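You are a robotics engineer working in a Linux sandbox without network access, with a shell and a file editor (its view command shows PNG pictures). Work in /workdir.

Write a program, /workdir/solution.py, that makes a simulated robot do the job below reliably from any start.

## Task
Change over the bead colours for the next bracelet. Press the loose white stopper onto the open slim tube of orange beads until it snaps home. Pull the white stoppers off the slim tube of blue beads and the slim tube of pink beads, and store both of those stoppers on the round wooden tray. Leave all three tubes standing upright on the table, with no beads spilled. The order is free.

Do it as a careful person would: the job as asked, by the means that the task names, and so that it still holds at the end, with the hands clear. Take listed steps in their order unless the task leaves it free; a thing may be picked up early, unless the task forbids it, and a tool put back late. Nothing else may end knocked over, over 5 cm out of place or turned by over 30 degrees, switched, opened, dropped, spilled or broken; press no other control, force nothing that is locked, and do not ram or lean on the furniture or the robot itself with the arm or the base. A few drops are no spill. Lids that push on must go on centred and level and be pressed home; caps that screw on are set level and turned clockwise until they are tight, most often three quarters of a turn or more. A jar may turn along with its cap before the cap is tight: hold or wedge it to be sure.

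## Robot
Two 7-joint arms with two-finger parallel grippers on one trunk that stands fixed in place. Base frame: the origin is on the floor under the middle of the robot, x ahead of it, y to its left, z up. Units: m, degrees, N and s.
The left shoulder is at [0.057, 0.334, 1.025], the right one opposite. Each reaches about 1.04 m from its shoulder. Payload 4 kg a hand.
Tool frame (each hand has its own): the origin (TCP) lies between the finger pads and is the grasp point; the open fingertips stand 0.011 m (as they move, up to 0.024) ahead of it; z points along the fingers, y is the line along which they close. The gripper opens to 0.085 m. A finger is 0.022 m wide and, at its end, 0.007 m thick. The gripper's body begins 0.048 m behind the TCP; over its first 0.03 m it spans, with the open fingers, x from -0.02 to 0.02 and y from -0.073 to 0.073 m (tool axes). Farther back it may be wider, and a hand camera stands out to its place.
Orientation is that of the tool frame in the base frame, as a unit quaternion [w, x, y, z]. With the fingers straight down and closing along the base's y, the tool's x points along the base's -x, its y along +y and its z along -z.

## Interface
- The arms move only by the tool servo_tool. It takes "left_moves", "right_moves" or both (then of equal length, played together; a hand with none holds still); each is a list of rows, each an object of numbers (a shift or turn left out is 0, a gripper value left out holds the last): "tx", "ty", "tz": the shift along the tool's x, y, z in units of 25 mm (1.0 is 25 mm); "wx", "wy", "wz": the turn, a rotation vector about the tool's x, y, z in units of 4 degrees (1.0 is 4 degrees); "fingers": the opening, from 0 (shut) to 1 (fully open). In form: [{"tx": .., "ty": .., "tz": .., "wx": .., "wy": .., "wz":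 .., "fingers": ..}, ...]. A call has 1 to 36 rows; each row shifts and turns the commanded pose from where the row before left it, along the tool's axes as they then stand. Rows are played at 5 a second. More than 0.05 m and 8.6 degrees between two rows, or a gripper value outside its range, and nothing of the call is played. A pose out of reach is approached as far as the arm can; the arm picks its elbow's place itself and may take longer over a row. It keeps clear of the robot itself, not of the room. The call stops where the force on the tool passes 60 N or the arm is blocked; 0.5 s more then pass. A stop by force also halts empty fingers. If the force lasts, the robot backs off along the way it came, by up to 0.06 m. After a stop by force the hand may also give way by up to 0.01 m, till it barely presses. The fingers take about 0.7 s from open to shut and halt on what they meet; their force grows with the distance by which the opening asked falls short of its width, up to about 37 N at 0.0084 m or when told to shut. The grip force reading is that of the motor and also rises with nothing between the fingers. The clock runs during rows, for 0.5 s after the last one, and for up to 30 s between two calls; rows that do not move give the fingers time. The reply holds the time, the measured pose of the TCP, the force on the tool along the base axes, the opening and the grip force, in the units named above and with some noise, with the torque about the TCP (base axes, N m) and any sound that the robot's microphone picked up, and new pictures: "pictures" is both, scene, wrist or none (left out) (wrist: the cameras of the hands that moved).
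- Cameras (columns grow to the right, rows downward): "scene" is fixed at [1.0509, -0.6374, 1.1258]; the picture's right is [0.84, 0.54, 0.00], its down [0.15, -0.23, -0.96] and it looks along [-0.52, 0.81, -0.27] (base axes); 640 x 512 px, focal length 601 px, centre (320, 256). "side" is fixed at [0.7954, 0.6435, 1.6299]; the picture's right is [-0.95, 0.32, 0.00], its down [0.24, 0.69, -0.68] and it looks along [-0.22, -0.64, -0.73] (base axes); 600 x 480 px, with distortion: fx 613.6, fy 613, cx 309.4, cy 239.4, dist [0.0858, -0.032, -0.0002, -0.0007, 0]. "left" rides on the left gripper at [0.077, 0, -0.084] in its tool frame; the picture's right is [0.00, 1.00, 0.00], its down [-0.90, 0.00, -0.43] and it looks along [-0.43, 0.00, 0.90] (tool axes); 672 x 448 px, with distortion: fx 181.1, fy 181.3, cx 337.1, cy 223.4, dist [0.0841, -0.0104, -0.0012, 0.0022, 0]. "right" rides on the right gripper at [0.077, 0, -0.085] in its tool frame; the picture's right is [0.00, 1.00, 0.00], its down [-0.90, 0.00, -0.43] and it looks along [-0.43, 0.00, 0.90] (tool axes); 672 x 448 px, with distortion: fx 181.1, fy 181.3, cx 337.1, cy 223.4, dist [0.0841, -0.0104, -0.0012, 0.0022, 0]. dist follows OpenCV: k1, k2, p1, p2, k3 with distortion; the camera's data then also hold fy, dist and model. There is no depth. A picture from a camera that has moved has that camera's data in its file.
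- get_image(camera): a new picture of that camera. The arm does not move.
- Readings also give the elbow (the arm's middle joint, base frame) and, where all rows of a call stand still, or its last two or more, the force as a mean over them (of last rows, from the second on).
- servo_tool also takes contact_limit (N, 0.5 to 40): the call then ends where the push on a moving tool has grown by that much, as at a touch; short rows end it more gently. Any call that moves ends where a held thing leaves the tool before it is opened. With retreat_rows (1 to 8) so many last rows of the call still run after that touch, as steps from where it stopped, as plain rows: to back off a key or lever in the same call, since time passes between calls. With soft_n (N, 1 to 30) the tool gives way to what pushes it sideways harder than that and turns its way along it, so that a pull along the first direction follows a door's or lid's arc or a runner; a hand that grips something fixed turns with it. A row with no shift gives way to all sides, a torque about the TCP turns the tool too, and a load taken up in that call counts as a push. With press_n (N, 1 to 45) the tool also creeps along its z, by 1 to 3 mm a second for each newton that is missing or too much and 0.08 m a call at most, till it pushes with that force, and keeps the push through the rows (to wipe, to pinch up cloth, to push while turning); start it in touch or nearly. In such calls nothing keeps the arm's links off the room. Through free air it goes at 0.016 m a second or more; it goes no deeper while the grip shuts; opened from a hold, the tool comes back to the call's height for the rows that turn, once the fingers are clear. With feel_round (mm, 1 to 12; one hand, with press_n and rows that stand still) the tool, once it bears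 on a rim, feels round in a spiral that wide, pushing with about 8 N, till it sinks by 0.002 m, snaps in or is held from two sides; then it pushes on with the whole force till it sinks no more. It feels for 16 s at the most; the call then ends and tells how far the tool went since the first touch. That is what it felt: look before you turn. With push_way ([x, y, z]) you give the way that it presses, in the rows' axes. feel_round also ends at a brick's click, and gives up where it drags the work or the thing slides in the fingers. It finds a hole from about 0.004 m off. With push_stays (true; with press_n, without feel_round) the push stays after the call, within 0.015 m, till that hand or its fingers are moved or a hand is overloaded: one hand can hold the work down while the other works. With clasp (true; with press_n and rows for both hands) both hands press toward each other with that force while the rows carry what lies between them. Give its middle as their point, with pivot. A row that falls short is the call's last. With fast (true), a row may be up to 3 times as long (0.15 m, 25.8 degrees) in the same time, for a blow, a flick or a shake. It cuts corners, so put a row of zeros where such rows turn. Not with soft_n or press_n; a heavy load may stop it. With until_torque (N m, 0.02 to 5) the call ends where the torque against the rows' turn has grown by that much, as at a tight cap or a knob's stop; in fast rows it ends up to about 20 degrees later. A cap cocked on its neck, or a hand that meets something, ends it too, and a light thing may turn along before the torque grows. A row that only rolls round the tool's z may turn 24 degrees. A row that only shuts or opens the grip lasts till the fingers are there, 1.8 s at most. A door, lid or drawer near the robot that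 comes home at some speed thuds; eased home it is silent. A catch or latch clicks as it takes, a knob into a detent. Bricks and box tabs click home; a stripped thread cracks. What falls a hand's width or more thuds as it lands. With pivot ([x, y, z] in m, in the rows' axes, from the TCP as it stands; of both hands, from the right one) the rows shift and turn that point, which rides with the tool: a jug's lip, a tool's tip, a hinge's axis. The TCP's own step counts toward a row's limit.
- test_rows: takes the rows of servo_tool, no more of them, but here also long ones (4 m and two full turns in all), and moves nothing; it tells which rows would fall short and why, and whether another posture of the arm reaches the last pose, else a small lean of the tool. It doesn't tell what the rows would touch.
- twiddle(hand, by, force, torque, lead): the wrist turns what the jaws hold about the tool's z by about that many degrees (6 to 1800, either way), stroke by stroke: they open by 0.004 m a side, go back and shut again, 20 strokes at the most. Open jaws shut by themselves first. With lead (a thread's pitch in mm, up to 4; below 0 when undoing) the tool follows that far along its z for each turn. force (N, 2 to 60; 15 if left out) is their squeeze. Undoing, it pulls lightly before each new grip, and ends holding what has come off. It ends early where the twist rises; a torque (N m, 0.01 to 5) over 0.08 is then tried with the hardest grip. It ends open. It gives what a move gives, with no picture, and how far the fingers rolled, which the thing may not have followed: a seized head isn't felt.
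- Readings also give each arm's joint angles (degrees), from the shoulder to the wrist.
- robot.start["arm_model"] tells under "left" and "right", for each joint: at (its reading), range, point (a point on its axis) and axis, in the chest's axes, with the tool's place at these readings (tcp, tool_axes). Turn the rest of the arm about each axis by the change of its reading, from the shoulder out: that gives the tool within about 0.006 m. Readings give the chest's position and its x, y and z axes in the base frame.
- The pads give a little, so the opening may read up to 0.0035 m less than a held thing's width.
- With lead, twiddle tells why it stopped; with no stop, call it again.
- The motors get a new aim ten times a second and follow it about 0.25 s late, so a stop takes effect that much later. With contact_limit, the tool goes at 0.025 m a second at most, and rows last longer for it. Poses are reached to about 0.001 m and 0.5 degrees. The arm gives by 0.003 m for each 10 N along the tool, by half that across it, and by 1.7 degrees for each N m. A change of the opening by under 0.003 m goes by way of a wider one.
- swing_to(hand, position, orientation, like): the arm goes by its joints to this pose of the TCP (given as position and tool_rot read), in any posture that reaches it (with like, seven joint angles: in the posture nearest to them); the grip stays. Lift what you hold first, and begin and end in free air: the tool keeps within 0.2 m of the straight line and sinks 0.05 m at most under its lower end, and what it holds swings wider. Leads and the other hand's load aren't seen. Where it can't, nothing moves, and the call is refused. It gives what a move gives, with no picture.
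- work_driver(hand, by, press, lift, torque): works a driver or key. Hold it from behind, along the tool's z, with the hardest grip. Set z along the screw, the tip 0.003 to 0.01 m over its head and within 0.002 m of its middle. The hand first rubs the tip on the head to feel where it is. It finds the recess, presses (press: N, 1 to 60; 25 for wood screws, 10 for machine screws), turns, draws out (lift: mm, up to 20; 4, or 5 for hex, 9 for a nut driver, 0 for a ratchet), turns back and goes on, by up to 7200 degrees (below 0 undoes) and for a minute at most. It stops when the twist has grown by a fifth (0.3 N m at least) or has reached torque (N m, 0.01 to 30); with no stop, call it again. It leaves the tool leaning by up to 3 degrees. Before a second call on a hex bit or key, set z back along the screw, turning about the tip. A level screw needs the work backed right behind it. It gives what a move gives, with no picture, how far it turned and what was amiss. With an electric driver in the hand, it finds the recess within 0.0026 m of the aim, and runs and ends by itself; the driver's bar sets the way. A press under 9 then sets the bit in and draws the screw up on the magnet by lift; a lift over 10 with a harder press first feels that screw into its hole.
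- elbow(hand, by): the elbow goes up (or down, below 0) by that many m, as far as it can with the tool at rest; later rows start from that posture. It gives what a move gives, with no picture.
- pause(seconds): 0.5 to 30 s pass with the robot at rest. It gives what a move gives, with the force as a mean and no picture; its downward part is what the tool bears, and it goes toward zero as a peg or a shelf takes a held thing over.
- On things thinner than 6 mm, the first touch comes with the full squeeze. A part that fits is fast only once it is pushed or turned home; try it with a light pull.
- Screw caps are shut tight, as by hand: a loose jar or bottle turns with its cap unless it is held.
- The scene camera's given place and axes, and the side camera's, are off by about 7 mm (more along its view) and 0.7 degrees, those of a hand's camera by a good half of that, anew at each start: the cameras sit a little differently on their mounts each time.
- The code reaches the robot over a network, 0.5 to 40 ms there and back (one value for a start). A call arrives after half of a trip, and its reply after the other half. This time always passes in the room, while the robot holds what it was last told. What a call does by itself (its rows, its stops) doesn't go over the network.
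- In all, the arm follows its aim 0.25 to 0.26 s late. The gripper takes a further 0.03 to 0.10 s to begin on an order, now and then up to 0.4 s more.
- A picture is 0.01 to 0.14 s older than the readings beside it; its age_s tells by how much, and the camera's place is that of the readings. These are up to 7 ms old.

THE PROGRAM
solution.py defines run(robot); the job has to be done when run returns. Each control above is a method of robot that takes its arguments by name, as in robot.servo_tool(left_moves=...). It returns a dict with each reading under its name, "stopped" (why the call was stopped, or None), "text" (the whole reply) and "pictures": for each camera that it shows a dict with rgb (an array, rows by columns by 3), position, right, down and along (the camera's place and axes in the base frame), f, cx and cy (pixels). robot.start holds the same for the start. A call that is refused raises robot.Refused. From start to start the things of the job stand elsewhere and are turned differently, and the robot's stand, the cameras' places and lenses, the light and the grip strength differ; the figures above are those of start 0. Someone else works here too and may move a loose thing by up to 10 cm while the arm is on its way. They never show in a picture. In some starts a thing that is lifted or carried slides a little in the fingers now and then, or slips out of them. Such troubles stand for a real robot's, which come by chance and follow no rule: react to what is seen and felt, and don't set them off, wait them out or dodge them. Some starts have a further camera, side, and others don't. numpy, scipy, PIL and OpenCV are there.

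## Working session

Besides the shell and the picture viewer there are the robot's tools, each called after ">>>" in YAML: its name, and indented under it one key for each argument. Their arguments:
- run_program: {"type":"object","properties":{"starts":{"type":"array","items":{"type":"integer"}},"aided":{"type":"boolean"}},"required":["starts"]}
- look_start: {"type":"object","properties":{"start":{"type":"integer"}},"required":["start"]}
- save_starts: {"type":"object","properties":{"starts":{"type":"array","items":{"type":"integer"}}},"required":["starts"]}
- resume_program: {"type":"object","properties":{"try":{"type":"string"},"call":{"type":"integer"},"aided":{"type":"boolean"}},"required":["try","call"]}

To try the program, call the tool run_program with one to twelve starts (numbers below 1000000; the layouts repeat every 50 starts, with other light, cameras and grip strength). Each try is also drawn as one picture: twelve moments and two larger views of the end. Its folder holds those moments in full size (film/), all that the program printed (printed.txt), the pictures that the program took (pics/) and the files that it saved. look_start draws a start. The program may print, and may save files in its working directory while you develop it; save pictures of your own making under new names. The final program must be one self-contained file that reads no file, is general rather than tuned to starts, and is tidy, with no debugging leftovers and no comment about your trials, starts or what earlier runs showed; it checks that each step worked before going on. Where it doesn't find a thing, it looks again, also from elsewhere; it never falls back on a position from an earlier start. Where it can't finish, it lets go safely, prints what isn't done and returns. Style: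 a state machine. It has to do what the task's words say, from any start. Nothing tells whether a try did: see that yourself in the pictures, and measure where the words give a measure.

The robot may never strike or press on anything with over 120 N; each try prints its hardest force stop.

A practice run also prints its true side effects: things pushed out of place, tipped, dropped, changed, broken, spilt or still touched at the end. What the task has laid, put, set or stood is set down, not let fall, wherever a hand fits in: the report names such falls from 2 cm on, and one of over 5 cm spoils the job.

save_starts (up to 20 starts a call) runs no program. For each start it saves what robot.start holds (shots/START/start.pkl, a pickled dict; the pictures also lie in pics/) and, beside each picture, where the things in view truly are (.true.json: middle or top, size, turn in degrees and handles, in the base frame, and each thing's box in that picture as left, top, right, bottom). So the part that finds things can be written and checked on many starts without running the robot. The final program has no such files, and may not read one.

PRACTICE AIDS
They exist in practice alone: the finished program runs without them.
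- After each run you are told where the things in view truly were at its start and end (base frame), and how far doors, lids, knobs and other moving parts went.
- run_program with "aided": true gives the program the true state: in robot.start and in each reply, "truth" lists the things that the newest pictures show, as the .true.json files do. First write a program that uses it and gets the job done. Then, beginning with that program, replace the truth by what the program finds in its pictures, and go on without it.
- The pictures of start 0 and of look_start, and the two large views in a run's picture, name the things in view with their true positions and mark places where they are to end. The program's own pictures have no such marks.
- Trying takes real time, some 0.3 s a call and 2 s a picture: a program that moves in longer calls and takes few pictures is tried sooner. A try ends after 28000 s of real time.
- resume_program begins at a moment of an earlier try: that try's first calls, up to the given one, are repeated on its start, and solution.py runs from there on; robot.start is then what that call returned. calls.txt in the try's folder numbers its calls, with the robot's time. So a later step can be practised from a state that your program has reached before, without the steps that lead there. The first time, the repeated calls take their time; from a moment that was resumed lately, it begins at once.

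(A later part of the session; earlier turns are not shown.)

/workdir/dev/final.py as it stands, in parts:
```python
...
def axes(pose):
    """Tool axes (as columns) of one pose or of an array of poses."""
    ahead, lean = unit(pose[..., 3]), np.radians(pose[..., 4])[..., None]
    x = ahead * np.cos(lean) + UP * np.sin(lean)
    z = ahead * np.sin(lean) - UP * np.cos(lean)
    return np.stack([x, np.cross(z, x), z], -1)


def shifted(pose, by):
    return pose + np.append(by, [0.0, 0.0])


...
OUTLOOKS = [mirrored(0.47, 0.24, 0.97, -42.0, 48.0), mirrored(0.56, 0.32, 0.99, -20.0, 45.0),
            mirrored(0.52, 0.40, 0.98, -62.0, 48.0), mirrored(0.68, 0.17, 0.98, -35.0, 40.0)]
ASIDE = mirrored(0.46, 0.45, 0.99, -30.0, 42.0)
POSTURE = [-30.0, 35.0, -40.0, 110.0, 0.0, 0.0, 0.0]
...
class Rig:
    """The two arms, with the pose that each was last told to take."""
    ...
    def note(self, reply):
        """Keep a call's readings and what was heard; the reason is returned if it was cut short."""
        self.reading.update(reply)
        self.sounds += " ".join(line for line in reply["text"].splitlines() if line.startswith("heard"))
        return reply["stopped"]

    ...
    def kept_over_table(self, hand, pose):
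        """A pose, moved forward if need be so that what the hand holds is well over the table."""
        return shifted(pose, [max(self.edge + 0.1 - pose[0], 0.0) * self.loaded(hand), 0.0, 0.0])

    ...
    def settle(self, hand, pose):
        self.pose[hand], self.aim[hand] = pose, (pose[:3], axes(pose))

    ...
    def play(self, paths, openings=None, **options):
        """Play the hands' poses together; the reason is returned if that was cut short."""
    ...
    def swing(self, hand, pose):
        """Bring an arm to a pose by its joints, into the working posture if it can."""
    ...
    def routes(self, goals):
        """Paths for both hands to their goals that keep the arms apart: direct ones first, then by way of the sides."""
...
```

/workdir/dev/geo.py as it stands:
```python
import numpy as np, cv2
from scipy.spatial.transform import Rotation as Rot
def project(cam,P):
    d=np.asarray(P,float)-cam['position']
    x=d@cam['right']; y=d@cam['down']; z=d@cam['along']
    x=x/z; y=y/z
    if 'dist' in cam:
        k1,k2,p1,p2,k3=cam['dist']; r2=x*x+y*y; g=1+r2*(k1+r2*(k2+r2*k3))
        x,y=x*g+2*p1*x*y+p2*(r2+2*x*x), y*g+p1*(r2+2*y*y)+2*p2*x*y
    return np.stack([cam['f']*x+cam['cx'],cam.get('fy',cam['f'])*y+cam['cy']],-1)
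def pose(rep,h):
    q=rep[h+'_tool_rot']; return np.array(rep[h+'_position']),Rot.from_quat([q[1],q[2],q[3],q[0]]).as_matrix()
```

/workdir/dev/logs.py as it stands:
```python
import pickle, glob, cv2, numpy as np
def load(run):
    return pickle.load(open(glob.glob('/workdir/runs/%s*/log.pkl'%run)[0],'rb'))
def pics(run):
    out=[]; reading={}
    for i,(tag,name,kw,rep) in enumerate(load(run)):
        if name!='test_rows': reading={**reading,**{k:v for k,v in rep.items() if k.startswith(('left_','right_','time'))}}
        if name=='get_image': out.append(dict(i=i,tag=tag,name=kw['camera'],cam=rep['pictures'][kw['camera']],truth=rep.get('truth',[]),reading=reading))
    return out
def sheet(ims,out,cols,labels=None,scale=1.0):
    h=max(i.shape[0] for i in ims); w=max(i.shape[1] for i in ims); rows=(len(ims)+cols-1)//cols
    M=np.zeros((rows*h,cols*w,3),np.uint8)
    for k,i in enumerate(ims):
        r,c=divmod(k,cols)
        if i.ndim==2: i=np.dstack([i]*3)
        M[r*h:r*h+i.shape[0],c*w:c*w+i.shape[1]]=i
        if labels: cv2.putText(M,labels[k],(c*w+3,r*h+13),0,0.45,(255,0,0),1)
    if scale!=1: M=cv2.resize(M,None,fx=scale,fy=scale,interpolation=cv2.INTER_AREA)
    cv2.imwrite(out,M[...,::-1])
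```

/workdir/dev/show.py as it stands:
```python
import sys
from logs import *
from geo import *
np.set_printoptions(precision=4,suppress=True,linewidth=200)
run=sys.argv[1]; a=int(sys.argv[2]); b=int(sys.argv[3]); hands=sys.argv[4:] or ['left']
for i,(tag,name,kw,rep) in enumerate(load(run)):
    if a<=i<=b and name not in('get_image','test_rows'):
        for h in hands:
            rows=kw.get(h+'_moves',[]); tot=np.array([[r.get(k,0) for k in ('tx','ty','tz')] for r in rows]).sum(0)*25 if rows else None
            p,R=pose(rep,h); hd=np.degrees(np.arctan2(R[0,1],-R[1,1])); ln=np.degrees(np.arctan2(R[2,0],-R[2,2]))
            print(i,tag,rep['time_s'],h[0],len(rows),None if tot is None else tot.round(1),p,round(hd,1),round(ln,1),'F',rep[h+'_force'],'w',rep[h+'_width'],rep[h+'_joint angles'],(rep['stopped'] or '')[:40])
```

>>> run_program:
  starts: [122,223,324,425,527,628,729,830]
  aided: true

```text
start 122: the program ran to its end; ended at 404 s after 327 calls; force stops 0; side effects: bead tube/cap on the floor; picture: runs/012_start122/film.png
truly, at the start (base frame, m): seed bead tube middle [0.658, -0.232, 0.8], turned 5.0 degrees; seed bead tube middle [0.726, 0.024, 0.8], turned 13.0 degrees; round wooden tray middle [0.884, 0.031, 0.766], turned -150.0 degrees; seed bead tube middle [0.707, 0.292, 0.8], turned 122.0 degrees; bead tube stopper middle [0.707, 0.292, 0.842], turned 122.0 degrees; bead tube stopper middle [0.726, 0.024, 0.842], turned 13.0 degrees; bead tube stopper middle [0.67, -0.12, 0.767], turned -90.0 degrees
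truly, at the end (base frame, m): seed bead tube middle [0.658, -0.232, 0.8], turned 5.0 degrees; seed bead tube middle [0.727, 0.023, 0.8], turned 13.0 degrees; round wooden tray middle [0.884, 0.031, 0.766], turned -150.0 degrees; seed bead tube middle [0.705, 0.293, 0.8], turned 125.0 degrees; polished cabochon stone middle [0.825, -0.47, 0.765], turned -90.0 degrees; round medallion blank middle [0.82, -0.555, 0.762], turned -90.0 degrees
truly, parts that move: tool drawer slides from 0 (shut) to 320 (open) mm: 0 at the start, 0 to 0 on the way, 0 at the end; round nose pliers handle turns from 0 (shut) to 13 (open) degrees: -0 at the start, -0 to -0 on the way, -0 at the end; desk lamp switch slides from 0 (shut) to 2 (open) mm: -0 at the start, -0 to -0 on the way, -0 at the end; spinner switch turns from -20 (shut) to 20 (open) degrees: -20 at the start, -20 to -20 on the way, -20 at the end; spinner turntable turns from 0 (shut) to 360 (open) degrees: 0 at the start, 0 to 0 on the way, 0 at the end; packing drawer slides from 0 (shut) to 320 (open) mm: 0 at the start, 0 to 0 on the way, 0 at the end; kitchen scale tare button slides from 0 (shut) to 2 (open) mm: -0 at the start, -0 to -0 on the way, -0 at the end
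HOLD: test drop
There is no room to pick up what looks like a stopper
INSPECT: no stopper where one was seen
There is no room to pick up what looks like a stopper
INSPECT: no stopper where one was seen
INSPECT: no stopper where one was seen
There is no room to pick up what looks like a stopper
INSPECT: no stopper where one was seen
There is no room to pick up what looks like a stopper
Giving up on the orange tube's stopper: it is nowhere to be seen
Not done: the orange tube's stopper is pressed home
403.5 wake survey find inspect pick recover survey find find recover survey find find recover survey find recover survey find find recover survey find find hold pull store hold pull store check

start 223: the program ran to its end; ended at 395 s after 284 calls; force stops 0; side effects: none; picture: runs/012_start223/film.png
truly, at the start (base frame, m): seed bead tube middle [0.844, -0.222, 0.8], turned -104.0 degrees; seed bead tube middle [0.632, 0.19, 0.8], turned -118.0 degrees; round wooden tray middle [0.834, 0.081, 0.766], turned -150.0 degrees; seed bead tube middle [0.657, 0.027, 0.8], turned -111.0 degrees; bead tube stopper middle [0.632, 0.19, 0.842], turned -118.0 degrees; bead tube stopper middle [0.657, 0.027, 0.842], turned -111.0 degrees; long beading needle middle [0.801, 0.064, 0.826], turned -153.0 degrees; long beading needle middle [0.802, 0.064, 0.826], turned -153.0 degrees; long beading needle middle [0.805, 0.062, 0.827], turned -153.0 degrees; bead tube stopper middle [0.62, -0.07, 0.767], turned -90.0 degrees; glue tube cap middle [0.778, 0.091, 0.77], turned -48.0 degrees; glue tube cap middle [0.795, 0.085, 0.77], turned -48.0 degrees; small glue tube middle [0.807, 0.116, 0.771], turned -48.0 degrees; small flowered vase middle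 [0.799, 0.053, 0.789], turned -150.0 degrees; small glue tube middle [0.823, 0.11, 0.769], turned -48.0 degrees; resin pendant middle [0.803, 0.356, 0.763], turned -60.0 degrees
truly, at the end (base frame, m): seed bead tube middle [0.844, -0.222, 0.8], turned -103.0 degrees; seed bead tube middle [0.633, 0.189, 0.8], turned -119.0 degrees; round wooden tray middle [0.834, 0.081, 0.766], turned -150.0 degrees; seed bead tube middle [0.658, 0.026, 0.8], turned -111.0 degrees; round medallion blank middle [0.77, -0.505, 0.762], turned -90.0 degrees; polished cabochon stone middle [0.775, -0.42, 0.765], turned -90.0 degrees; resin pendant middle [0.803, 0.449, 0.763], turned -110.0 degrees; polished cabochon stone middle [0.8, -0.46, 0.765], turned -90.0 degrees; resin pendant middle [0.803, 0.356, 0.763], turned -60.0 degrees; resin pendant middle [0.815, 0.402, 0.763], turned -85.0 degrees; brass ring middle [0.79, 0.595, 0.762], turned -90.0 degrees; round medallion blank middle [0.815, -0.54, 0.762], turned -90.0 degrees; silver bangle middle [0.825, 0.535, 0.763], turned -90.0 degrees
truly, parts that move: tool drawer slides from 0 (shut) to 320 (open) mm: 0 at the start, 0 to 0 on the way, 0 at the end; round nose pliers handle turns from 0 (shut) to 13 (open) degrees: -0 at the start, -0 to -0 on the way, -0 at the end
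HOLD: test drop
HOLD: stopped in row 18 (left hand): the held thing left the tool; the commanded pose is now the measured one
The job is done.
395.4 wake survey find inspect pick recover survey find inspect pick lay_down find inspect turn find inspect pick recover survey find inspect pick lay_down find inspect turn find inspect inspect turn find inspect pick hold press hold pull store hold pull store check

start 324: the program ran to its end; ended at 213 s after 151 calls; force stops 0; side effects: none; picture: runs/012_start324/film.png
truly, at the start (base frame, m): seed bead tube middle [0.686, -0.389, 0.8], turned -81.0 degrees; seed bead tube middle [0.662, -0.226, 0.8], turned -83.0 degrees; round wooden tray middle [0.834, 0.031, 0.766], turned -150.0 degrees; seed bead tube middle [0.746, 0.289, 0.8], turned 89.0 degrees; bead tube stopper middle [0.746, 0.289, 0.842], turned 89.0 degrees; long beading needle middle [0.801, 0.014, 0.826], turned -153.0 degrees; long beading needle middle [0.802, 0.013, 0.827], turned -152.0 degrees; long beading needle middle [0.805, 0.012, 0.827], turned -153.0 degrees; bead tube stopper middle [0.662, -0.226, 0.842], turned -83.0 degrees; glue tube cap middle [0.778, 0.041, 0.77], turned -48.0 degrees; bead tube stopper middle [0.62, -0.12, 0.767], turned -90.0 degrees; glue tube cap middle [0.795, 0.035, 0.77], turned -48.0 degrees; small glue tube middle [0.807, 0.066, 0.771], turned -48.0 degrees; small flowered vase middle [0.799, 0.003, 0.789], turned -150.0 degrees; small glue tube middle [0.823, 0.06, 0.769], turned -48.0 degrees; resin pendant middle [0.803, 0.306, 0.763], turned -60.0 degrees
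truly, at the end (base frame, m): seed bead tube middle [0.686, -0.389, 0.8], turned -83.0 degrees; seed bead tube middle [0.661, -0.226, 0.8], turned -82.0 degrees; round wooden tray middle [0.834, 0.031, 0.766], turned -150.0 degrees; seed bead tube middle [0.748, 0.287, 0.8], turned 87.0 degrees; bead tube stopper middle [0.686, -0.389, 0.842], turned 136.0 degrees; polished cabochon stone middle [0.775, -0.47, 0.765], turned -90.0 degrees; round medallion blank middle [0.77, -0.555, 0.762], turned -90.0 degrees; brass ring middle [0.79, 0.545, 0.762], turned -90.0 degrees; resin pendant middle [0.803, 0.399, 0.763], turned -110.0 degrees; polished cabochon stone middle [0.8, -0.51, 0.765], turned -90.0 degrees; resin pendant middle [0.815, 0.352, 0.763], turned -85.0 degrees; silver bangle middle [0.825, 0.485, 0.763], turned -90.0 degrees; resin pendant middle [0.803, 0.306, 0.763], turned -60.0 degrees; measuring jug middle [0.825, 0.655, 0.832], turned 95.0 degrees; round medallion blank middle [0.815, -0.59, 0.762], turned -90.0 degrees
truly, parts that move: tool drawer slides from 0 (shut) to 320 (open) mm: 0 at the start, 0 to 0 on the way, 0 at the end; round nose pliers handle turns from 0 (shut) to 13 (open) degrees: -0 at the start, -0 to -0 on the way, -0 at the end; kitchen scale tare button slides from 0 (shut) to 2 (open) mm: -0 at the start, -0 to -0 on the way, -0 at the end; spinner switch turns from -20 (shut) to 20 (open) degrees: -20 at the start, -20 to -20 on the way, -20 at the end
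HOLD: test drop
The job is done.
212.5 wake survey find inspect pick recover survey find inspect inspect pick hold press hold pull store hold pull store check

start 425: the program ran to its end; ended at 367 s after 296 calls; force stops 0; side effects: bead tube/cap on the floor; bead tube/cap was dropped, not set down; bead tube/cap was dropped, not set down; picture: runs/012_start425/film.png
truly, at the start (base frame, m): seed bead tube middle [0.658, -0.008, 0.8], turned -169.0 degrees; seed bead tube middle [0.762, 0.01, 0.8], turned 150.0 degrees; round wooden tray middle [0.884, 0.031, 0.766], turned -150.0 degrees; seed bead tube middle [0.63, 0.043, 0.8], turned -17.0 degrees; bead tube stopper middle [0.63, 0.043, 0.842], turned -17.0 degrees; bead tube stopper middle [0.67, -0.12, 0.767], turned -90.0 degrees; bead tube stopper middle [0.762, 0.01, 0.842], turned 150.0 degrees
truly, at the end (base frame, m): seed bead tube middle [0.658, -0.008, 0.8], turned -169.0 degrees; seed bead tube middle [0.762, 0.01, 0.8], turned 150.0 degrees; round wooden tray middle [0.884, 0.031, 0.766], turned -150.0 degrees; seed bead tube middle [0.63, 0.041, 0.8], turned -19.0 degrees; polished cabochon stone middle [0.825, -0.47, 0.765], turned -90.0 degrees; round medallion blank middle [0.82, -0.555, 0.762], turned -90.0 degrees
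truly, parts that move: tool drawer slides from 0 (shut) to 320 (open) mm: 0 at the start, 0 to 0 on the way, 0 at the end; round nose pliers handle turns from 0 (shut) to 13 (open) degrees: -0 at the start, -0 to -0 on the way, -0 at the end; spinner switch turns from -20 (shut) to 20 (open) degrees: -20 at the start, -20 to -20 on the way, -20 at the end; spinner turntable turns from 0 (shut) to 360 (open) degrees: 0 at the start, 0 to 0 on the way, 0 at the end
HOLD: test drop
There is no room to pick up what looks like a stopper
INSPECT: no stopper where one was seen
INSPECT: no stopper where one was seen
There is no room to pick up what looks like a stopper
INSPECT: no stopper where one was seen
There is no room to pick up what looks like a stopper
Giving up on the orange tube's stopper: it is nowhere to be seen
STORE: stopped in row 6 (left hand): the held thing left the tool; the commanded pose is now the measured one
Not done: the orange tube's stopper is pressed home
366.8 wake survey find inspect pick recover survey find find recover survey find recover survey find find recover survey find find hold pull recover survey find hold pull store check

start 527: the program ran to its end; ended at 638 s after 513 calls; force stops 0; side effects: bead tube/cap on the floor; bead tube/cap was dropped, not set down; bead tube/cap was dropped, not set down; picture: runs/012_start527/film.png
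truly, at the start (base frame, m): seed bead tube middle [0.64, -0.257, 0.8], turned -178.0 degrees; seed bead tube middle [0.498, -0.143, 0.8], turned -101.0 degrees; round wooden tray middle [0.834, 0.081, 0.766], turned -150.0 degrees; seed bead tube middle [0.613, 0.207, 0.8], turned 55.0 degrees; bead tube stopper middle [0.613, 0.207, 0.842], turned 55.0 degrees; bead tube stopper middle [0.498, -0.143, 0.842], turned -101.0 degrees; bead tube stopper middle [0.62, -0.07, 0.767], turned -90.0 degrees; long beading needle middle [0.801, 0.064, 0.826], turned -153.0 degrees; long beading needle middle [0.802, 0.064, 0.826], turned -153.0 degrees; long beading needle middle [0.802, 0.063, 0.827], turned -152.0 degrees; long beading needle middle [0.805, 0.062, 0.827], turned -153.0 degrees; glue tube cap middle [0.778, 0.091, 0.77], turned -48.0 degrees; glue tube cap middle [0.795, 0.085, 0.77], turned -48.0 degrees; small flowered vase middle [0.799, 0.053, 0.789], turned -150.0 degrees; small glue tube middle [0.807, 0.116, 0.771], turned -48.0 degrees; small glue tube middle [0.823, 0.11, 0.769], turned -48.0 degrees
truly, at the end (base frame, m): seed bead tube middle [0.64, -0.257, 0.8], turned -178.0 degrees; seed bead tube middle [0.498, -0.143, 0.8], turned -100.0 degrees; round wooden tray middle [0.835, 0.081, 0.766], turned -150.0 degrees; seed bead tube middle [0.614, 0.206, 0.8], turned 55.0 degrees; round medallion blank middle [0.77, -0.505, 0.762], turned -90.0 degrees; polished cabochon stone middle [0.775, -0.42, 0.765], turned -90.0 degrees; polished cabochon stone middle [0.8, -0.46, 0.765], turned -90.0 degrees; resin pendant middle [0.803, 0.449, 0.763], turned -110.0 degrees; resin pendant middle [0.803, 0.356, 0.763], turned -60.0 degrees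; resin pendant middle [0.815, 0.402, 0.763], turned -85.0 degrees; brass ring middle [0.79, 0.595, 0.762], turned -90.0 degrees; round medallion blank middle [0.815, -0.54, 0.762], turned -90.0 degrees; silver bangle middle [0.825, 0.535, 0.763], turned -90.0 degrees
truly, parts that move: tool drawer slides from 0 (shut) to 320 (open) mm: 0 at the start, 0 to 0 on the way, 0 at the end; round nose pliers handle turns from 0 (shut) to 13 (open) degrees: -0 at the start, -0 to -0 on the way, -0 at the end; desk lamp switch slides from 0 (shut) to 2 (open) mm: -0 at the start, -0 to -0 on the way, -0 at the end; spinner switch turns from -20 (shut) to 20 (open) degrees: -20 at the start, -20 to -20 on the way, -20 at the end; spinner turntable turns from 0 (shut) to 360 (open) degrees: 0 at the start, 0 to 0 on the way, 0 at the end; kitchen scale tare button slides from 0 (shut) to 2 (open) mm: -0 at the start, -0 to -0 on the way, -0 at the end
HOLD: test drop
There is no room to pick up what looks like a stopper
INSPECT: no stopper where one was seen
There is no room to pick up what looks like a stopper
INSPECT: no stopper where one was seen
INSPECT: no stopper where one was seen
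There is no room to pick up what looks like a stopper
There is no room to pick up what looks like a stopper
INSPECT: no stopper where one was seen
There is no room to pick up what looks like a stopper
INSPECT: no stopper where one was seen
INSPECT: no stopper where one was seen
INSPECT: no stopper where one was seen
There is no room to pick up what looks like a stopper
Giving up on the orange tube's stopper: it is nowhere to be seen
STORE: test drop
Not done: the orange tube's stopper is pressed home
637.9 wake survey find inspect pick recover survey find find recover survey find find recover survey find recover survey find find find recover survey find find recover survey find recover survey find recover survey find find hold pull store hold pull recover survey find inspect pick store check

start 628: the program ran to its end; ended at 558 s after 457 calls; force stops 0; side effects: bead tube/cap on the floor; bead tube/cap was dropped, not set down; bead tube/cap was dropped, not set down; picture: runs/012_start628/film.png
truly, at the start (base frame, m): seed bead tube middle [0.54, -0.103, 0.8], turned -103.0 degrees; seed bead tube middle [0.562, 0.122, 0.8], turned -154.0 degrees; round wooden tray middle [0.884, 0.031, 0.766], turned -150.0 degrees; seed bead tube middle [0.756, 0.228, 0.8], turned -6.0 degrees; bead tube stopper middle [0.562, 0.122, 0.842], turned -154.0 degrees; bead tube stopper middle [0.67, -0.12, 0.767], turned -90.0 degrees; bead tube stopper middle [0.756, 0.228, 0.842], turned -6.0 degrees
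truly, at the end (base frame, m): seed bead tube middle [0.54, -0.103, 0.8], turned -103.0 degrees; seed bead tube middle [0.562, 0.122, 0.8], turned -154.0 degrees; round wooden tray middle [0.884, 0.031, 0.766], turned -150.0 degrees; seed bead tube middle [0.755, 0.228, 0.8], turned -5.0 degrees; polished cabochon stone middle [0.825, -0.47, 0.765], turned -90.0 degrees; round medallion blank middle [0.82, -0.555, 0.762], turned -90.0 degrees
truly, parts that move: tool drawer slides from 0 (shut) to 320 (open) mm: 0 at the start, 0 to 0 on the way, 0 at the end; round nose pliers handle turns from 0 (shut) to 13 (open) degrees: -0 at the start, -0 to -0 on the way, -0 at the end; desk lamp switch slides from 0 (shut) to 2 (open) mm: -0 at the start, -0 to -0 on the way, -0 at the end; kitchen scale tare button slides from 0 (shut) to 2 (open) mm: -0 at the start, -0 to -0 on the way, -0 at the end; packing drawer slides from 0 (shut) to 320 (open) mm: 0 at the start, 0 to 0 on the way, 0 at the end
HOLD: test drop
There is no room to pick up what looks like a stopper
There is no room to pick up what looks like a stopper
INSPECT: no stopper where one was seen
There is no room to pick up what looks like a stopper
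INSPECT: no stopper where one was seen
There is no room to pick up what looks like a stopper
There is no room to pick up what looks like a stopper
There is no room to pick up what looks like a stopper
There is no room to pick up what looks like a stopper
There is no room to pick up what looks like a stopper
INSPECT: no stopper where one was seen
Giving up on the orange tube's stopper: it is nowhere to be seen
STORE: test drop
STORE: test drop
Not done: the orange tube's stopper is pressed home
558.1 wake survey find inspect pick recover survey find find find recover survey find find recover survey find find find find find find recover survey find hold pull recover survey find inspect pick find inspect pick store hold pull recover survey find inspect pick store check

start 729: the program ran to its end; ended at 264 s after 193 calls; force stops 0; side effects: bead tube/cap was dropped, not set down; bead tube/cap was dropped, not set down; bead tube/cap was dropped, not set down; picture: runs/012_start729/film.png
truly, at the start (base frame, m): seed bead tube middle [0.72, -0.198, 0.8], turned -16.0 degrees; seed bead tube middle [0.493, 0.062, 0.8], turned -74.0 degrees; round wooden tray middle [0.784, 0.031, 0.766], turned -150.0 degrees; seed bead tube middle [0.577, 0.326, 0.8], turned -180.0 degrees; bead tube stopper middle [0.577, 0.326, 0.842], turned -180.0 degrees; bead tube stopper middle [0.493, 0.062, 0.842], turned -74.0 degrees; bead tube stopper middle [0.57, -0.12, 0.767], turned -90.0 degrees; resin pendant middle [0.753, 0.306, 0.763], turned -60.0 degrees; resin pendant middle [0.765, 0.352, 0.763], turned -85.0 degrees; resin pendant middle [0.753, 0.399, 0.763], turned -110.0 degrees; long beading needle middle [0.751, 0.014, 0.826], turned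 -153.0 degrees; long beading needle middle [0.752, 0.013, 0.827], turned -152.0 degrees; long beading needle middle [0.752, 0.014, 0.826], turned -153.0 degrees; long beading needle middle [0.755, 0.012, 0.827], turned -153.0 degrees
truly, at the end (base frame, m): seed bead tube middle [0.72, -0.198, 0.8], turned -16.0 degrees; seed bead tube middle [0.493, 0.062, 0.8], turned -75.0 degrees; round wooden tray middle [0.785, 0.031, 0.766], turned -150.0 degrees; seed bead tube middle [0.577, 0.326, 0.8], turned 180.0 degrees; polished cabochon stone middle [0.725, -0.47, 0.765], turned -90.0 degrees; round medallion blank middle [0.72, -0.555, 0.762], turned -90.0 degrees; resin pendant middle [0.753, 0.399, 0.763], turned -110.0 degrees; brass ring middle [0.74, 0.545, 0.762], turned -90.0 degrees; polished cabochon stone middle [0.75, -0.51, 0.765], turned -90.0 degrees; silver bangle middle [0.775, 0.485, 0.763], turned -90.0 degrees; bead tube stopper middle [0.72, -0.198, 0.842], turned -132.0 degrees; resin pendant middle [0.765, 0.352, 0.763], turned -85.0 degrees; resin pendant middle [0.753, 0.306, 0.763], turned -60.0 degrees; measuring jug middle [0.775, 0.655, 0.832], turned 95.0 degrees; round medallion blank middle [0.765, -0.59, 0.762], turned -90.0 degrees
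truly, parts that move: round nose pliers handle turns from 0 (shut) to 13 (open) degrees: -0 at the start, -0 to -0 on the way, -0 at the end; spinner switch turns from -20 (shut) to 20 (open) degrees: -20 at the start, -20 to -20 on the way, -20 at the end
HOLD: test drop
STORE: test drop
STORE: test drop
The job is done.
264.0 wake survey find inspect pick recover survey find inspect pick hold press hold pull recover survey find inspect pick store hold pull recover survey find inspect pick store check

start 830: the program ran to its end; ended at 543 s after 818 calls; force stops 0; side effects: bead tube/cap was dropped, not set down; bead tube/cap was dropped, not set down; picture: runs/012_start830/film.png
truly, at the start (base frame, m): seed bead tube middle [0.536, 0.004, 0.8], turned -179.0 degrees; seed bead tube middle [0.744, -0.043, 0.8], turned -169.0 degrees; round wooden tray middle [0.784, 0.081, 0.766], turned -150.0 degrees; seed bead tube middle [0.582, 0.17, 0.8], turned 61.0 degrees; bead tube stopper middle [0.582, 0.17, 0.842], turned 61.0 degrees; bead tube stopper middle [0.57, -0.07, 0.767], turned -90.0 degrees; long beading needle middle [0.751, 0.064, 0.826], turned -153.0 degrees; long beading needle middle [0.752, 0.064, 0.826], turned -153.0 degrees; long beading needle middle [0.752, 0.063, 0.827], turned -152.0 degrees; long beading needle middle [0.755, 0.062, 0.827], turned -153.0 degrees; bead tube stopper middle [0.744, -0.043, 0.842], turned -169.0 degrees; glue tube cap middle [0.728, 0.091, 0.77], turned -48.0 degrees
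truly, at the end (base frame, m): seed bead tube middle [0.537, 0.003, 0.8], turned -177.0 degrees; seed bead tube middle [0.745, -0.043, 0.8], turned -168.0 degrees; round wooden tray middle [0.784, 0.081, 0.766], turned -150.0 degrees; seed bead tube middle [0.582, 0.17, 0.8], turned 60.0 degrees; polished cabochon stone middle [0.725, -0.42, 0.765], turned -90.0 degrees; round medallion blank middle [0.72, -0.505, 0.762], turned -90.0 degrees; resin pendant middle [0.753, 0.449, 0.763], turned -110.0 degrees; polished cabochon stone middle [0.75, -0.46, 0.765], turned -90.0 degrees; resin pendant middle [0.753, 0.356, 0.763], turned -60.0 degrees; resin pendant middle [0.765, 0.402, 0.763], turned -85.0 degrees; round medallion blank middle [0.765, -0.54, 0.762], turned -90.0 degrees; silver bangle middle [0.775, 0.535, 0.763], turned -90.0 degrees; kitchen scale tare button middle [0.729, -0.725, 0.779], slid to -0.0 (shut 0.0, open 0.002)
truly, parts that move: round nose pliers handle turns from 0 (shut) to 13 (open) degrees: -0 at the start, -0 to -0 on the way, -0 at the end; kitchen scale tare button slides from 0 (shut) to 2 (open) mm: -0 at the start, -0 to -0 on the way, -0 at the end
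HOLD: test drop
STORE: test drop
STORE: out of reach
STORE: out of reach
STORE: out of reach
STORE: out of reach
STORE: out of reach
STORE: out of reach
STORE: out of reach
STORE: out of reach
STORE: out of reach
STORE: out of reach
STORE: out of reach
STORE: out of reach
STORE: out of reach
STORE: out of reach
STORE: out of reach
STORE: out of reach
STORE: out of reach
STORE: out of reach
STORE: out of reach
STORE: out of reach
STORE: out of reach
STORE: out of reach
STORE: out of reach
STORE: out of reach
STORE: out of reach
STORE: out of reach
STORE: out of reach
STORE: out of reach
STORE: out of reach
STORE: out of reach
STORE: out of reach
STORE: out of reach
STORE: out of reach
STORE: out of reach
STORE: out of reach
STORE: out of reach
STORE: out of reach
STORE: out of reach
STORE: out of reach
STORE: out of reach
STORE: out of reach
LAY_DOWN: out of reach
LAY_DOWN: out of reach
LAY_DOWN: out of reach
Giving up on the blue tube's stopper: too many attempts
Not done: the blue tube's stopper is on the tray
543.4 wake survey find inspect pick recover survey find inspect pick hold press hold pull recover survey find inspect pick recover survey recover survey recover survey recover survey recover survey recover survey recover survey recover survey recover survey recover survey recover survey recover survey recover survey recover survey recover survey recover survey recover survey recover survey recover survey recover survey recover survey recover survey recover survey recover survey recover survey recover survey recover survey recover survey recover survey recover survey recover survey recover survey recover survey recover survey recover survey recover survey recover survey recover survey recover survey recover survey recover survey recover survey recover survey recover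 survey lay_down hold pull store check
```

```bash
cd /workdir/dev; python brief.py 012 | cut -c1-900; grep -h -B1 -A1 "HOOK\|thud" ../runs/012_start{425,223,324,122}/notes.txt | cut -c1-170 | grep -v '^--' | grep "HOOK\|thud"; grep -m6 " test " ../runs/012_start830/notes.txt | cut -c1-330;  python show.py 012_start830 78 100 left | cut -c1-170 | tail -8
```

```text
== 012_start122
find11(0,0 m0.68 T0/6mm) [l -50 55>55] inspect19(0,0 m0.89 T0/1mm) pick 
  DROP find50(47,151 m0.26 T?) find73(94,-122 m0.12 T?) [r 10 55>55] !!inspect:no stopper where one was seen find104(47,-91 m0.16 T?) find124(47,-4 m0.20 T?) [l -10 55>55] !!inspect:no stopper where one was seen find155(47,148 m0.11 T?) [r 0 55>55] !!inspect:no stopper where one was seen find183(47,-136 m0.07 T?) find205(94,169 m0.47 T?) [r -10 55>-20] !!inspect:no stopper where one was seen find234(47,-49 m0.36 T?) find hold pull store hold pull store check
== 012_start223
find11(0,0 m0.56 T0/2mm) [l -30 55>55] inspect17(0,0 m0.89 T0/0mm) pick 
  DROP find35(94,-33 m0.84 T94/4mm) [r 40 55>55] inspect41(94,-30 m2.01 T94/1mm) pick lay_down find60(94,-45 m0.74 T94/3mm) [l -35 -15>60] inspect66(94,-44 m2.09 T94/1mm) turn find80(0,0 m0.36 T0/3mm) [l -50 55>55] inspect86(0,0 m0.59 T0/0mm) pick !!hold:stopped in row 18 (left hand): find102(180,0 m0.15 T180/5mm) [l -50 55>55] inspect108(180,0 m0.60 T180/1mm) pick lay_down find127(180,0 m0.79 T180/0mm) [r 30 60>-15] inspect134(180,0 m1.50 T180/1mm) turn find149(94,-166 m0.49 T94/3mm) [r 23 60>-15] inspect155(94,-149 m1.95 T94/1mm) [r 30 60>-15] inspect162(94,-149 m3.07 T94/1mm) turn find178(0,0 m0.34 T0/2mm) [l -50 55>55] inspect184(0,0 m0.52 T0/0mm) pick hold press hold pull store hold pull store check
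== 012_start324
find11(0,0 m0.99 T0/3mm) [l -50 55>55] inspect17(0,0 m1.18 T0/1mm) pick 
  DROP find36(47,-109 m0.05 T0/3mm) [l -99 8>55] inspect43(0,0 m0.09 T0/0mm) [l -50 55>55] inspect50(0,0 m0.18 T0/0mm) pick hold press (test) (test) hold pull store hold pull store check
== 012_start425
find16(0,0 m0.79 T0/4mm) [l -20 55>55] inspect23(0,0 m0.92 T0/0mm) pick 
  DROP find59(47,76 m0.23 T?) find80(47,-74 m0.53 T?) [r 95 55>8] !!inspect:no stopper where one was seen find112(94,-36 m0.05 T?) [r -36 -15>60] !!inspect:no stopper where one was seen find143(94,163 m0.01 T?) find167(47,111 m0.08 T?) [l -50 55>55] !!inspect:no stopper where one was seen find198(47,-13 m0.30 T?) find hold pull !!store:stopped in row 6 (left hand): find hold pull store check
== 012_start527
find11(0,0 m0.96 T0/2mm) [l -50 55>55] inspect18(0,0 m1.34 T0/0mm) pick 
  DROP find52(94,96 m0.18 T?) find74(47,105 m0.03 T?) [r -20 55>55] !!inspect:no stopper where one was seen find105(47,-124 m0.14 T?) find128(47,-151 m0.07 T?) [l 10 55>55] !!inspect:no stopper where one was seen find159(0,0 m0.16 T?) [l -40 55>55] !!inspect:no stopper where one was seen find191(47,-12 m0.23 T?) find214(47,-102 m0.41 T?) find239(47,22 m0.20 T?) [r 20 55>55] !!inspect:no stopper where one was seen find269(47,-17 m0.18 T?) find291(47,-6 m0.07 T?) [r -10 55>55] !!inspect:no stopper where one was seen find322(47,-133 m0.23 T?) [r 46 55>8] !!inspect:no stopper where one was seen find351(47,121 m0.38 T?) [r -30 55>55] (test) !!inspect:no stopper where one was seen find384(47,-154 m0.17 T?) find hold pull store hold pull 
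  DROP find475(47,-48 m0.63 T47/4mm) [l -50 55>55] inspect482(47,-46 m2.71 T47/1mm) pick store check
== 012_start628
find11(0,0 m1.15 T0/3mm) [l -70 55>55] inspect17(0,0 m1.33 T0/0mm) pick 
  DROP find52(47,-136 m0.23 T?) find67(47,131 m0.29 T?) find86(47,151 m0.24 T?) [r 0 55>55] !!inspect:no stopper where one was seen find115(94,-177 m0.00 T?) find135(47,98 m0.19 T?) [r -30 55>55] !!inspect:no stopper where one was seen find166(94,-162 m0.23 T?) find187(47,-64 m0.05 T?) find209(47,-45 m0.70 T?) find230(47,36 m0.81 T?) find251(47,-133 m0.02 T?) find275(94,157 m0.12 T?) [r -22 55>-20] !!inspect:no stopper where one was seen find hold pull 
  DROP find334(47,13 m0.21 T180/7mm) [l 10 55>55] inspect341(180,0 m0.41 T180/1mm) pick find366(180,0 m0.09 T180/3mm) [l -50 55>55] inspect372(180,0 m0.80 T180/0mm) pick store hold pull 
  DROP find424(0,0 m0.49 T0/2mm) [l -100 55>55] inspect430(0,0 m0.66 T0/0mm) pick store check
== 012_start729
find11(0,0 m0.93 T0/3mm) [l -50 55>55] inspect17(0,0 m1.13 T0/0mm) pick 
  DROP find35(0,0 m0.17 T0/1mm) [l -50 55>55] inspect42(0,0 m0.28 T0/0mm) pick hold press hold pull 
  DROP find94(0,0 m0.89 T0/2mm) [l -50 55>55] inspect101(0,0 m1.21 T0/0mm) pick store hold pull 
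  DROP find156(0,0 m0.43 T0/2mm) [l -50 55>55] inspect162(0,0 m0.67 T0/1mm) pick store check
== 012_start830
find11(0,0 m1.09 T0/4mm) [l 30 55>55] inspect17(0,0 m1.11 T0/1mm) pick 
  DROP find35(0,0 m0.18 T0/3mm) [l -70 55>55] inspect41(0,0 m0.61 T0/0mm) pick hold press hold pull 
  DROP find91(47,-50 m0.02 T180/4mm) [l 20 55>55] inspect97(180,0 m0.25 T180/0mm) pick (test) (test) (test) (test) REFUSED (test) (test) (test) (test) !!store:out of reach (test) (test) (test) (test) REFUSED (test) (test) (test) (test) !!store:out of reach (test) (test) (test) (test) REFUSED (test) (test) (test) (test) !!store:out of reach (test) (test) (test) (test) REFUSED (test) (test) (test) (test) !!store:out of reach (test) (test) (test) (test) REFUSED (test) (test) (test) (test) !!store:out of reach (test) (test) (test) (test) REFUSED (test) (test) (test) (test) !!store:out of reach (test) (test) (test) (test) REFUSED (test) (test) (test) (test) !!store:out of reach (test) (test) (test) (test) REFUSED (test) (test) (test) (test) !!store:out of reach (test) (test) (test) (test) REFUSED (test) (test) (test) (test) !!store:out of reach (test) (test) (test) (test) REFUSED (test) (test
33    48.5 ['heard: thud, thud']
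34 HOOK drop [0.7096 0.1404] -25.0
244    297.4 ['heard: thud', 'stopped in row 6 (left hand): the held thing left the tool; the commanded pose i']
25    38.6 ['heard: thud']
26 HOOK drop [0.6136 0.145 ] -15.0
93    133.2 ['heard: thud', 'stopped in row 18 (left hand): the held thing left the tool; the commanded pose ']
25    37.8 ['heard: thud']
26 HOOK drop [0.6153 0.1958] -25.0
29    45.2 ['heard: thud, thud, thud']
30 HOOK drop [ 0.6531 -0.133 ] -25.0
106    test left hand would fall short: row 1, 2, 3, 4, 5, 6, 7, 8, 9, 10, 11, 12, 13, 14, 15, 16, 17, 18, 19, 20, 21 (row 1: joint 7 at its end (1 is at the shoulder); short by 0.02 m and 5.0 degrees; another posture of the arm reaches the last pose)
107    test left hand would fall short: row 1, 2, 3, 4, 5, 6, 7, 8, 9, 10, 11, 12, 13, 14, 15, 16, 17, 18, 19, 20, 21 (row 1: joint 7 at its end (1 is at the shoulder); short by 0.02 m and 5.0 degrees; another posture of the arm reaches the last pose)
108    test left hand would fall short: row 9, 10, 11, 12, 13, 14, 15, 16, 17, 18, 19, 20, 21 (row 9: joint 7 at its end (1 is at the shoulder); short by 0.024 m and 3.0 degrees; another posture of the arm reaches the last pose)
109    test left hand would fall short: row 9, 10, 11, 12, 13, 14, 15, 16, 17, 18, 19, 20, 21 (row 9: joint 7 at its end (1 is at the shoulder); short by 0.024 m and 3.0 degrees; another posture of the arm reaches the last pose)
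112    test left hand would fall short: row 6, 7, 8, 9, 10, 11, 12, 13, 14, 15, 16, 17, 18, 19, 20, 21 (row 6: joint 7 at its end (1 is at the shoulder); short by 0.024 m and 3.0 degrees; another posture of the arm reaches the last pose)
113    test left hand would fall short: row 6, 7, 8, 9, 10, 11, 12, 13, 14, 15, 16, 17, 18, 19, 20, 21 (row 6: joint 7 at its end (1 is at the shoulder); short by 0.024 m and 3.0 degrees; another posture of the arm reaches the last pose)
84 blue survey 130.9 l 10 [-210.1 -161.3  -99.2] [0.4717 0.2402 0.9701] -42.0 48.3 F [0.5, -1.2, -1.0] w 0.0379 [-61.5, 78.2, -117.3, 135.1, -87.2, -61.7, 137.7] 
88 blue find 132.8 l 2 [0. 0. 0.] [0.4718 0.2401 0.9701] -42.0 48.2 F [0.3, -0.2, -0.4] w 0.0379 [-61.5, 78.2, -117.3, 135.0, -87.4, -61.8, 137.8] 
92 blue inspect 138.8 l 10 [ 61.  245.8 113.3] [ 0.537  -0.0767  0.9404] 20.3 55.3 F [0.7, -0.4, -0.2] w 0.0379 [35.9, 61.7, -59.2, 81.2, -80.3, -101.4, 53.1] 
95 blue inspect 141.2 l 7 [-106.1   -3.5   75.5] [ 0.536  -0.0734  0.8093] 19.9 55.3 F [0.0, -0.4, -0.4] w 0.0379 [37.2, 73.6, -53.7, 83.9, -73.5, -97.5, 41.7] 
97 blue pick 142.2 l 1 [ 0.1 -0.7  0.1] [ 0.5362 -0.0731  0.8097] 20.0 55.2 F [0.0, 0.4, 0.1] w 0.0379 [37.1, 73.5, -53.7, 84.0, -73.5, -97.4, 41.8] 
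98 blue pick 144.1 l 7 [-20.5  -0.   14.3] [ 0.5365 -0.0726  0.7841] 19.9 55.2 F [-0.8, -0.1, 0.4] w 0.0379 [37.6, 75.8, -52.1, 83.5, -72.4, -96.3, 40.0] 
99 blue pick 145.7 l 3 [0 0 0] [ 0.5365 -0.0725  0.7842] 19.9 55.2 F [-0.4, -0.2, 0.9] w 0.0199 [37.6, 75.8, -52.1, 83.5, -72.4, -96.3, 40.0] 
100 blue pick 147.0 l 4 [ 20.5   0.  -14.3] [ 0.5356 -0.0725  0.8097] 20.0 55.2 F [0.1, -0.3, -0.1] w 0.0199 [37.1, 73.5, -53.7, 84.1, -73.6, -97.5, 41.7] 
```

```bash
cd /workdir/dev; python - <<'E'
from logs import *
from geo import *
np.set_printoptions(precision=3,suppress=True,linewidth=200)
last=None
for i,(tag,name,kw,rep) in enumerate(load('012_start830')[:150]):
    if name in('servo_tool','swing_to'):
        j=np.array(rep['left_joint angles']); p,R=pose(rep,'left'); hd=np.degrees(np.arctan2(R[0,1],-R[1,1])); ln=np.degrees(np.arctan2(R[2,0],-R[2,2]))
        if last is None or abs(j-last).max()>25: print(i,tag,name,p,round(hd),round(ln),j.round(),rep['left_elbow']); last=j
for i,(tag,name,kw,rep) in enumerate(load('012_start425')):
    if 236<=i<=262 or i>=284:
        T=[(t['centre'],t['tilt']) for t in rep.get('truth',[]) if t['name']=='bead tube stopper']
        if name=='get_image' and kw['camera']=='left': print(i,tag,T)
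E
python show.py 012_start425 243 244 | cut -c1-130; tail -5 ../runs/012_start425/notes.txt | cut -c1-150; python show.py 012_start425 276 286 | cut -c1-130
```

```text
1 orange wake swing_to [0.47 0.24 0.97] -42 48 [-73.  34. -81. 135.  21.   2.  27.] [0.1165, 0.5583, 1.3764]
12 orange inspect servo_tool [ 0.564 -0.075  0.94 ] 30 55 [  54.   54.  -17.   68. -110.  -82.   59.] [0.2661, 0.059, 1.2679]
23 hook servo_tool [0.552 0.035 0.921] -40 5 [   3.   50.  -57.   74. -137.  -72.  160.] [0.3797, 0.3222, 1.2984]
28 orange survey servo_tool [0.47  0.239 0.97 ] -42 48 [ -73.   39.  -86.  135. -108.   -7.  156.] [0.1257, 0.5799, 1.3589]
36 orange inspect servo_tool [0.519 0.052 0.94 ] -70 55 [ -39.   65.  -82.  117. -100.  -18.  170.] [0.35, 0.5764, 1.2027]
39 orange inspect servo_tool [0.522 0.054 0.814] -70 55 [-37.  84. -74. 119. -61. -20. 148.] [0.3875, 0.5909, 1.0756]
45 orange withdraw servo_tool [0.522 0.054 0.94 ] -70 55 [ -40.   66.  -83.  117. -100.  -19.  170.] [0.3486, 0.5811, 1.198]
50 orange hold servo_tool [0.532 0.016 0.888] -70 55 [-31.  69. -74. 116. -73. -14. 145.] [0.3894, 0.5414, 1.1853]
64 blue hold servo_tool [ 0.734 -0.044  0.939] -10 55 [  6.  67. -71.  84. -58. -67.  88.] [0.4449, 0.3016, 1.1958]
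79 hook servo_tool [ 0.545 -0.04   0.919] -40 -15 [  28.   73.  -79.   25. -111. -115.  167.] [0.4186, 0.1544, 1.1517]
84 blue survey servo_tool [0.472 0.24  0.97 ] -42 48 [ -62.   78. -117.  135.  -87.  -62.  138.] [0.2438, 0.6968, 1.1161]
92 blue inspect servo_tool [ 0.537 -0.077  0.94 ] 20 55 [  36.   62.  -59.   81.  -80. -101.   53.] [0.3627, 0.1248, 1.2289]
103 blue store servo_tool [0.696 0.183 0.939] -50 42 [ -37.   83. -105.   89.  -94.  -63.  176.] [0.3879, 0.5894, 1.081]
109 blue store servo_tool [0.537 0.24  0.97 ] -42 48 [ -58.   79. -112.  124.  -87.  -60.  147.] [0.2685, 0.6875, 1.1104]
241 blue store [([0.8, 0.126, 0.916], 3), ([0.63, 0.043, 0.842], 0)]
247 blue survey [([0.63, 0.043, 0.842], 0)]
251 blue find [([0.63, 0.043, 0.842], 0)]
255 blue find [([0.63, 0.043, 0.842], 0), ([0.885, 0.042, 0.772], 47)]
259 pink hold [([0.63, 0.043, 0.842], 0), ([0.885, 0.042, 0.772], 47)]
290 pink store [([0.885, 0.041, 0.772], 47), ([0.918, 0.025, 0.771], 0)]
293 end check []
243 blue store 297.4 l 6 [ 70.8 -40.5  81.5] [0.8781 0.0787 0.9423] -57.1 57.0 F [0.4, -0.5, -0.9] w 0.0001 [-14.5, 84.0, -91.5, 4
244 blue recover 299.4 l 3 [0 0 0] [0.8774 0.0782 0.9415] -57.1 57.0 F [-0.5, -1.0, -0.3] w 0.0381 [-14.5, 84.1, -91.5, 42.9, 54.1
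270    330.2 ['heard: pop']
270 330.2 pull -> WITHDRAW Grip(hand='left', lean=(55.0), width=0.0198, level=True, head=([-0.0066, -0.    ,  0.0173])) (cpu 0.0)
285    352.6 ['stopped in row 10 (left hand): the force on the tool changed by as much as was a']
291 360.5 store -> CHOOSE  (cpu 1.2)
297 366.8 check -> DONE  (cpu 0.8)
278 pink store 344.8 l 6 [ 69.1 -36.9  79.5] [0.8874 0.0737 0.9383] -58.0 59.1 F [0.1, 1.0, -0.5] w 0.0198 [-13.1, 85.1, -90.8, 38
281 pink store 347.0 l 6 [-87.    0.   52.3] [0.8875 0.0708 0.8379] -57.9 59.1 F [0.1, -0.3, 0.4] w 0.0198 [-13.2, 93.8, -90.7, 40
283 pink store 350.0 l 8 [-9.4  0.  55.7] [0.9118 0.0359 0.8001] -57.9 59.1 F [-0.1, -0.9, 0.1] w 0.0198 [-3.7, 97.1, -94.1, 23.8,
284 pink store 352.6 l 11 [-12.9   0.    7.7] [0.911  0.0362 0.7916] -57.9 59.1 F [0.0, -0.4, 0.8] w 0.0198 [-3.7, 97.8, -93.9, 24
285 pink store 354.7 l 3 [0 0 0] [0.9114 0.0368 0.7903] -58.0 59.1 F [0.0, -0.1, 0.5] w 0.0291 [-3.6, 97.9, -93.9, 23.5, 46.8, 43.
286 pink store 356.8 l 8 [ 18.4  -0.7 -60.7] [0.889  0.0729 0.8388] -57.9 59.1 F [0.6, 0.1, -0.3] w 0.0291 [-13.2, 93.2, -89.2, 39
```

```bash
cd /workdir/dev; sed -n '104,114p' ../runs/012_start830/calls.txt | cut -c1-110; cat final.py > ../solution.py; cat >> ../solution.py <<'E'

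def run(robot):
    rig = Rig(robot); rig.edge = .43
    def show(t): print(t, np.round(rig.reading['left_joint angles']), rig.reading['left_elbow'], rig.reading['time_s'], rig.reading['left_position'])
    show('start')
    for by in (0.1, 0.4):
        r = robot.elbow(hand='left', by=by); rig.note(r); show('elbow'); print(r['text'].split('\n')[-1][:200])
    goal = rig.kept_over_table('left', OUTLOOKS[0]['left'])
    rig.play(next(rig.routes({'left': goal, 'right': ASIDE['right']}))); show('outlook')
    rig.note(robot.elbow(hand='left', by=0.4)); show('elbow')
    rig.swing('left', goal); show('swing')
E
```

```text
104 153.0 s get_image
105 154.8 s test_rows
106 154.8 s test_rows
107 154.8 s test_rows
108 154.9 s test_rows
109 157.0 s servo_tool
110 158.0 s swing_to
111 158.1 s test_rows
112 158.1 s test_rows
113 158.2 s test_rows
114 158.2 s test_rows
```

>>> resume_program:
  try: "012_start830"
  call: 104

```text
start 830: the program ran to its end; ended at 160 s after 6 calls; force stops 0; side effects: bead tube/cap is still touched; bead tube/cap was dropped, not set down; bead tube/cap was dropped, not set down; picture: runs/013_start830/film.png
truly, at the start (base frame, m): seed bead tube middle [0.536, 0.004, 0.8], turned -179.0 degrees; seed bead tube middle [0.744, -0.043, 0.8], turned -169.0 degrees; round wooden tray middle [0.784, 0.081, 0.766], turned -150.0 degrees; seed bead tube middle [0.582, 0.17, 0.8], turned 61.0 degrees; bead tube stopper middle [0.582, 0.17, 0.842], turned 61.0 degrees; bead tube stopper middle [0.57, -0.07, 0.767], turned -90.0 degrees; long beading needle middle [0.751, 0.064, 0.826], turned -153.0 degrees; long beading needle middle [0.752, 0.064, 0.826], turned -153.0 degrees; long beading needle middle [0.752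, 0.063, 0.827], turned -152.0 degrees; long beading needle middle [0.755, 0.062, 0.827], turned -153.0 degrees; bead tube stopper middle [0.744, -0.043, 0.842], turned -169.0 degrees; glue tube cap middle [0.728, 0.091, 0.77], turned -48.0 degrees
truly, at the end (base frame, m): seed bead tube middle [0.537, 0.003, 0.8], turned -177.0 degrees; seed bead tube middle [0.745, -0.043, 0.8], turned -168.0 degrees; round wooden tray middle [0.784, 0.081, 0.766], turned -150.0 degrees; seed bead tube middle [0.582, 0.17, 0.8], turned 61.0 degrees; bead tube stopper middle [0.537, 0.233, 0.952], turned -56.0 degrees; bead tube stopper middle [0.582, 0.17, 0.842], turned 61.0 degrees; bead tube stopper middle [0.537, 0.003, 0.842], turned 170.0 degrees; long beading needle middle [0.751, 0.064, 0.826], turned -153.0 degrees; long beading needle middle [0.752, 0.064, 0.826], turned -153.0 degrees; long beading needle middle [0.752, 0.063, 0.827], turned -152.0 degrees; glue tube cap middle [0.728, 0.091, 0.77], turned -48.0 degrees; long beading needle middle [0.755, 0.062, 0.827], turned -153.0 degrees; resin pendant middle [0.753, 0.356, 0.763], turned -60.0 degrees; small glue tube middle [0.757, 0.116, 0.771], turned -48.0 degrees; glue tube cap middle [0.745, 0.085, 0.77], turned -48.0 degrees; small glue tube middle [0.773, 0.11, 0.769], turned -48.0 degrees
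truly, parts that move: round nose pliers handle turns from 0 (shut) to 13 (open) degrees: -0 at the start, -0 to -0 on the way, -0 at the end
start [ -36.   83. -105.   89.  -94.  -63.  176.] [0.3853, 0.5887, 1.085] 153.0 [0.6955, 0.1832, 0.9394]
elbow [ -36.   83. -105.   89.  -94.  -63.  175.] [0.3858, 0.5894, 1.0818] 153.8 [0.6955, 0.183, 0.9398]
chest axes: [[1.0, 0.0, 0.0], [0.0, 1.0, 0.0], [0.0, 0.0, 1.0]]
elbow [ -36.   83. -105.   89.  -94.  -63.  175.] [0.3858, 0.5894, 1.0818] 154.7 [0.6955, 0.183, 0.9398]
chest axes: [[1.0, 0.0, 0.0], [0.0, 1.0, 0.0], [0.0, 0.0, 1.0]]
outlook [ -58.   79. -112.  126.  -87.  -60.  145.] [0.2644, 0.6853, 1.1115] 157.2 [0.5291, 0.24, 0.9705]
elbow [ -64.   40.  -77.  126. -126.   -8.  175.] [0.1675, 0.5737, 1.3505] 160.4 [0.53, 0.2398, 0.9702]
swing [ -64.   40.  -77.  126. -126.   -8.  175.] [0.1675, 0.5737, 1.3505] 160.4 [0.53, 0.2398, 0.9702]
```

```bash
cd /workdir/dev; cat final.py > ../solution.py; cat >> ../solution.py <<'E'

def run(robot):
    rig = Rig(robot); rig.edge = .43
    def show(t): print(t, np.round(rig.reading['left_joint angles']), rig.reading['left_elbow'][2], rig.reading['time_s'], rig.reading['left_position'])
    goal = rig.kept_over_table('left', OUTLOOKS[0]['left'])
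    rig.play(next(rig.routes({'left': goal, 'right': ASIDE['right']}))); show('outlook')
    def sw(pose, like):
        x, y, z, w = map(float, Rotation.from_matrix(axes(pose)).as_quat())
        try: rig.note(robot.swing_to(hand='left', position=pose[:3].tolist(), orientation=[w, x, y, z], like=like)); rig.settle('left', pose); show('swing %s' % pose.round(2))
        except robot.Refused as e: print('refused', pose.round(2), str(e)[:60])
        return abs(rig.reading['left_joint angles'][6]) < 100
    for k in range(2):
        for pose in (goal, shifted(goal, [0, 0, .08]), shifted(goal, [0.05, .1, .15])):
            for like in (POSTURE, [-65., 35., -75., 128., 0., 5., 45.]):
                if sw(pose, like): return
        rig.note(robot.elbow(hand='left', by=0.4)); show('elbow')
E
```

```text
(no output)
```

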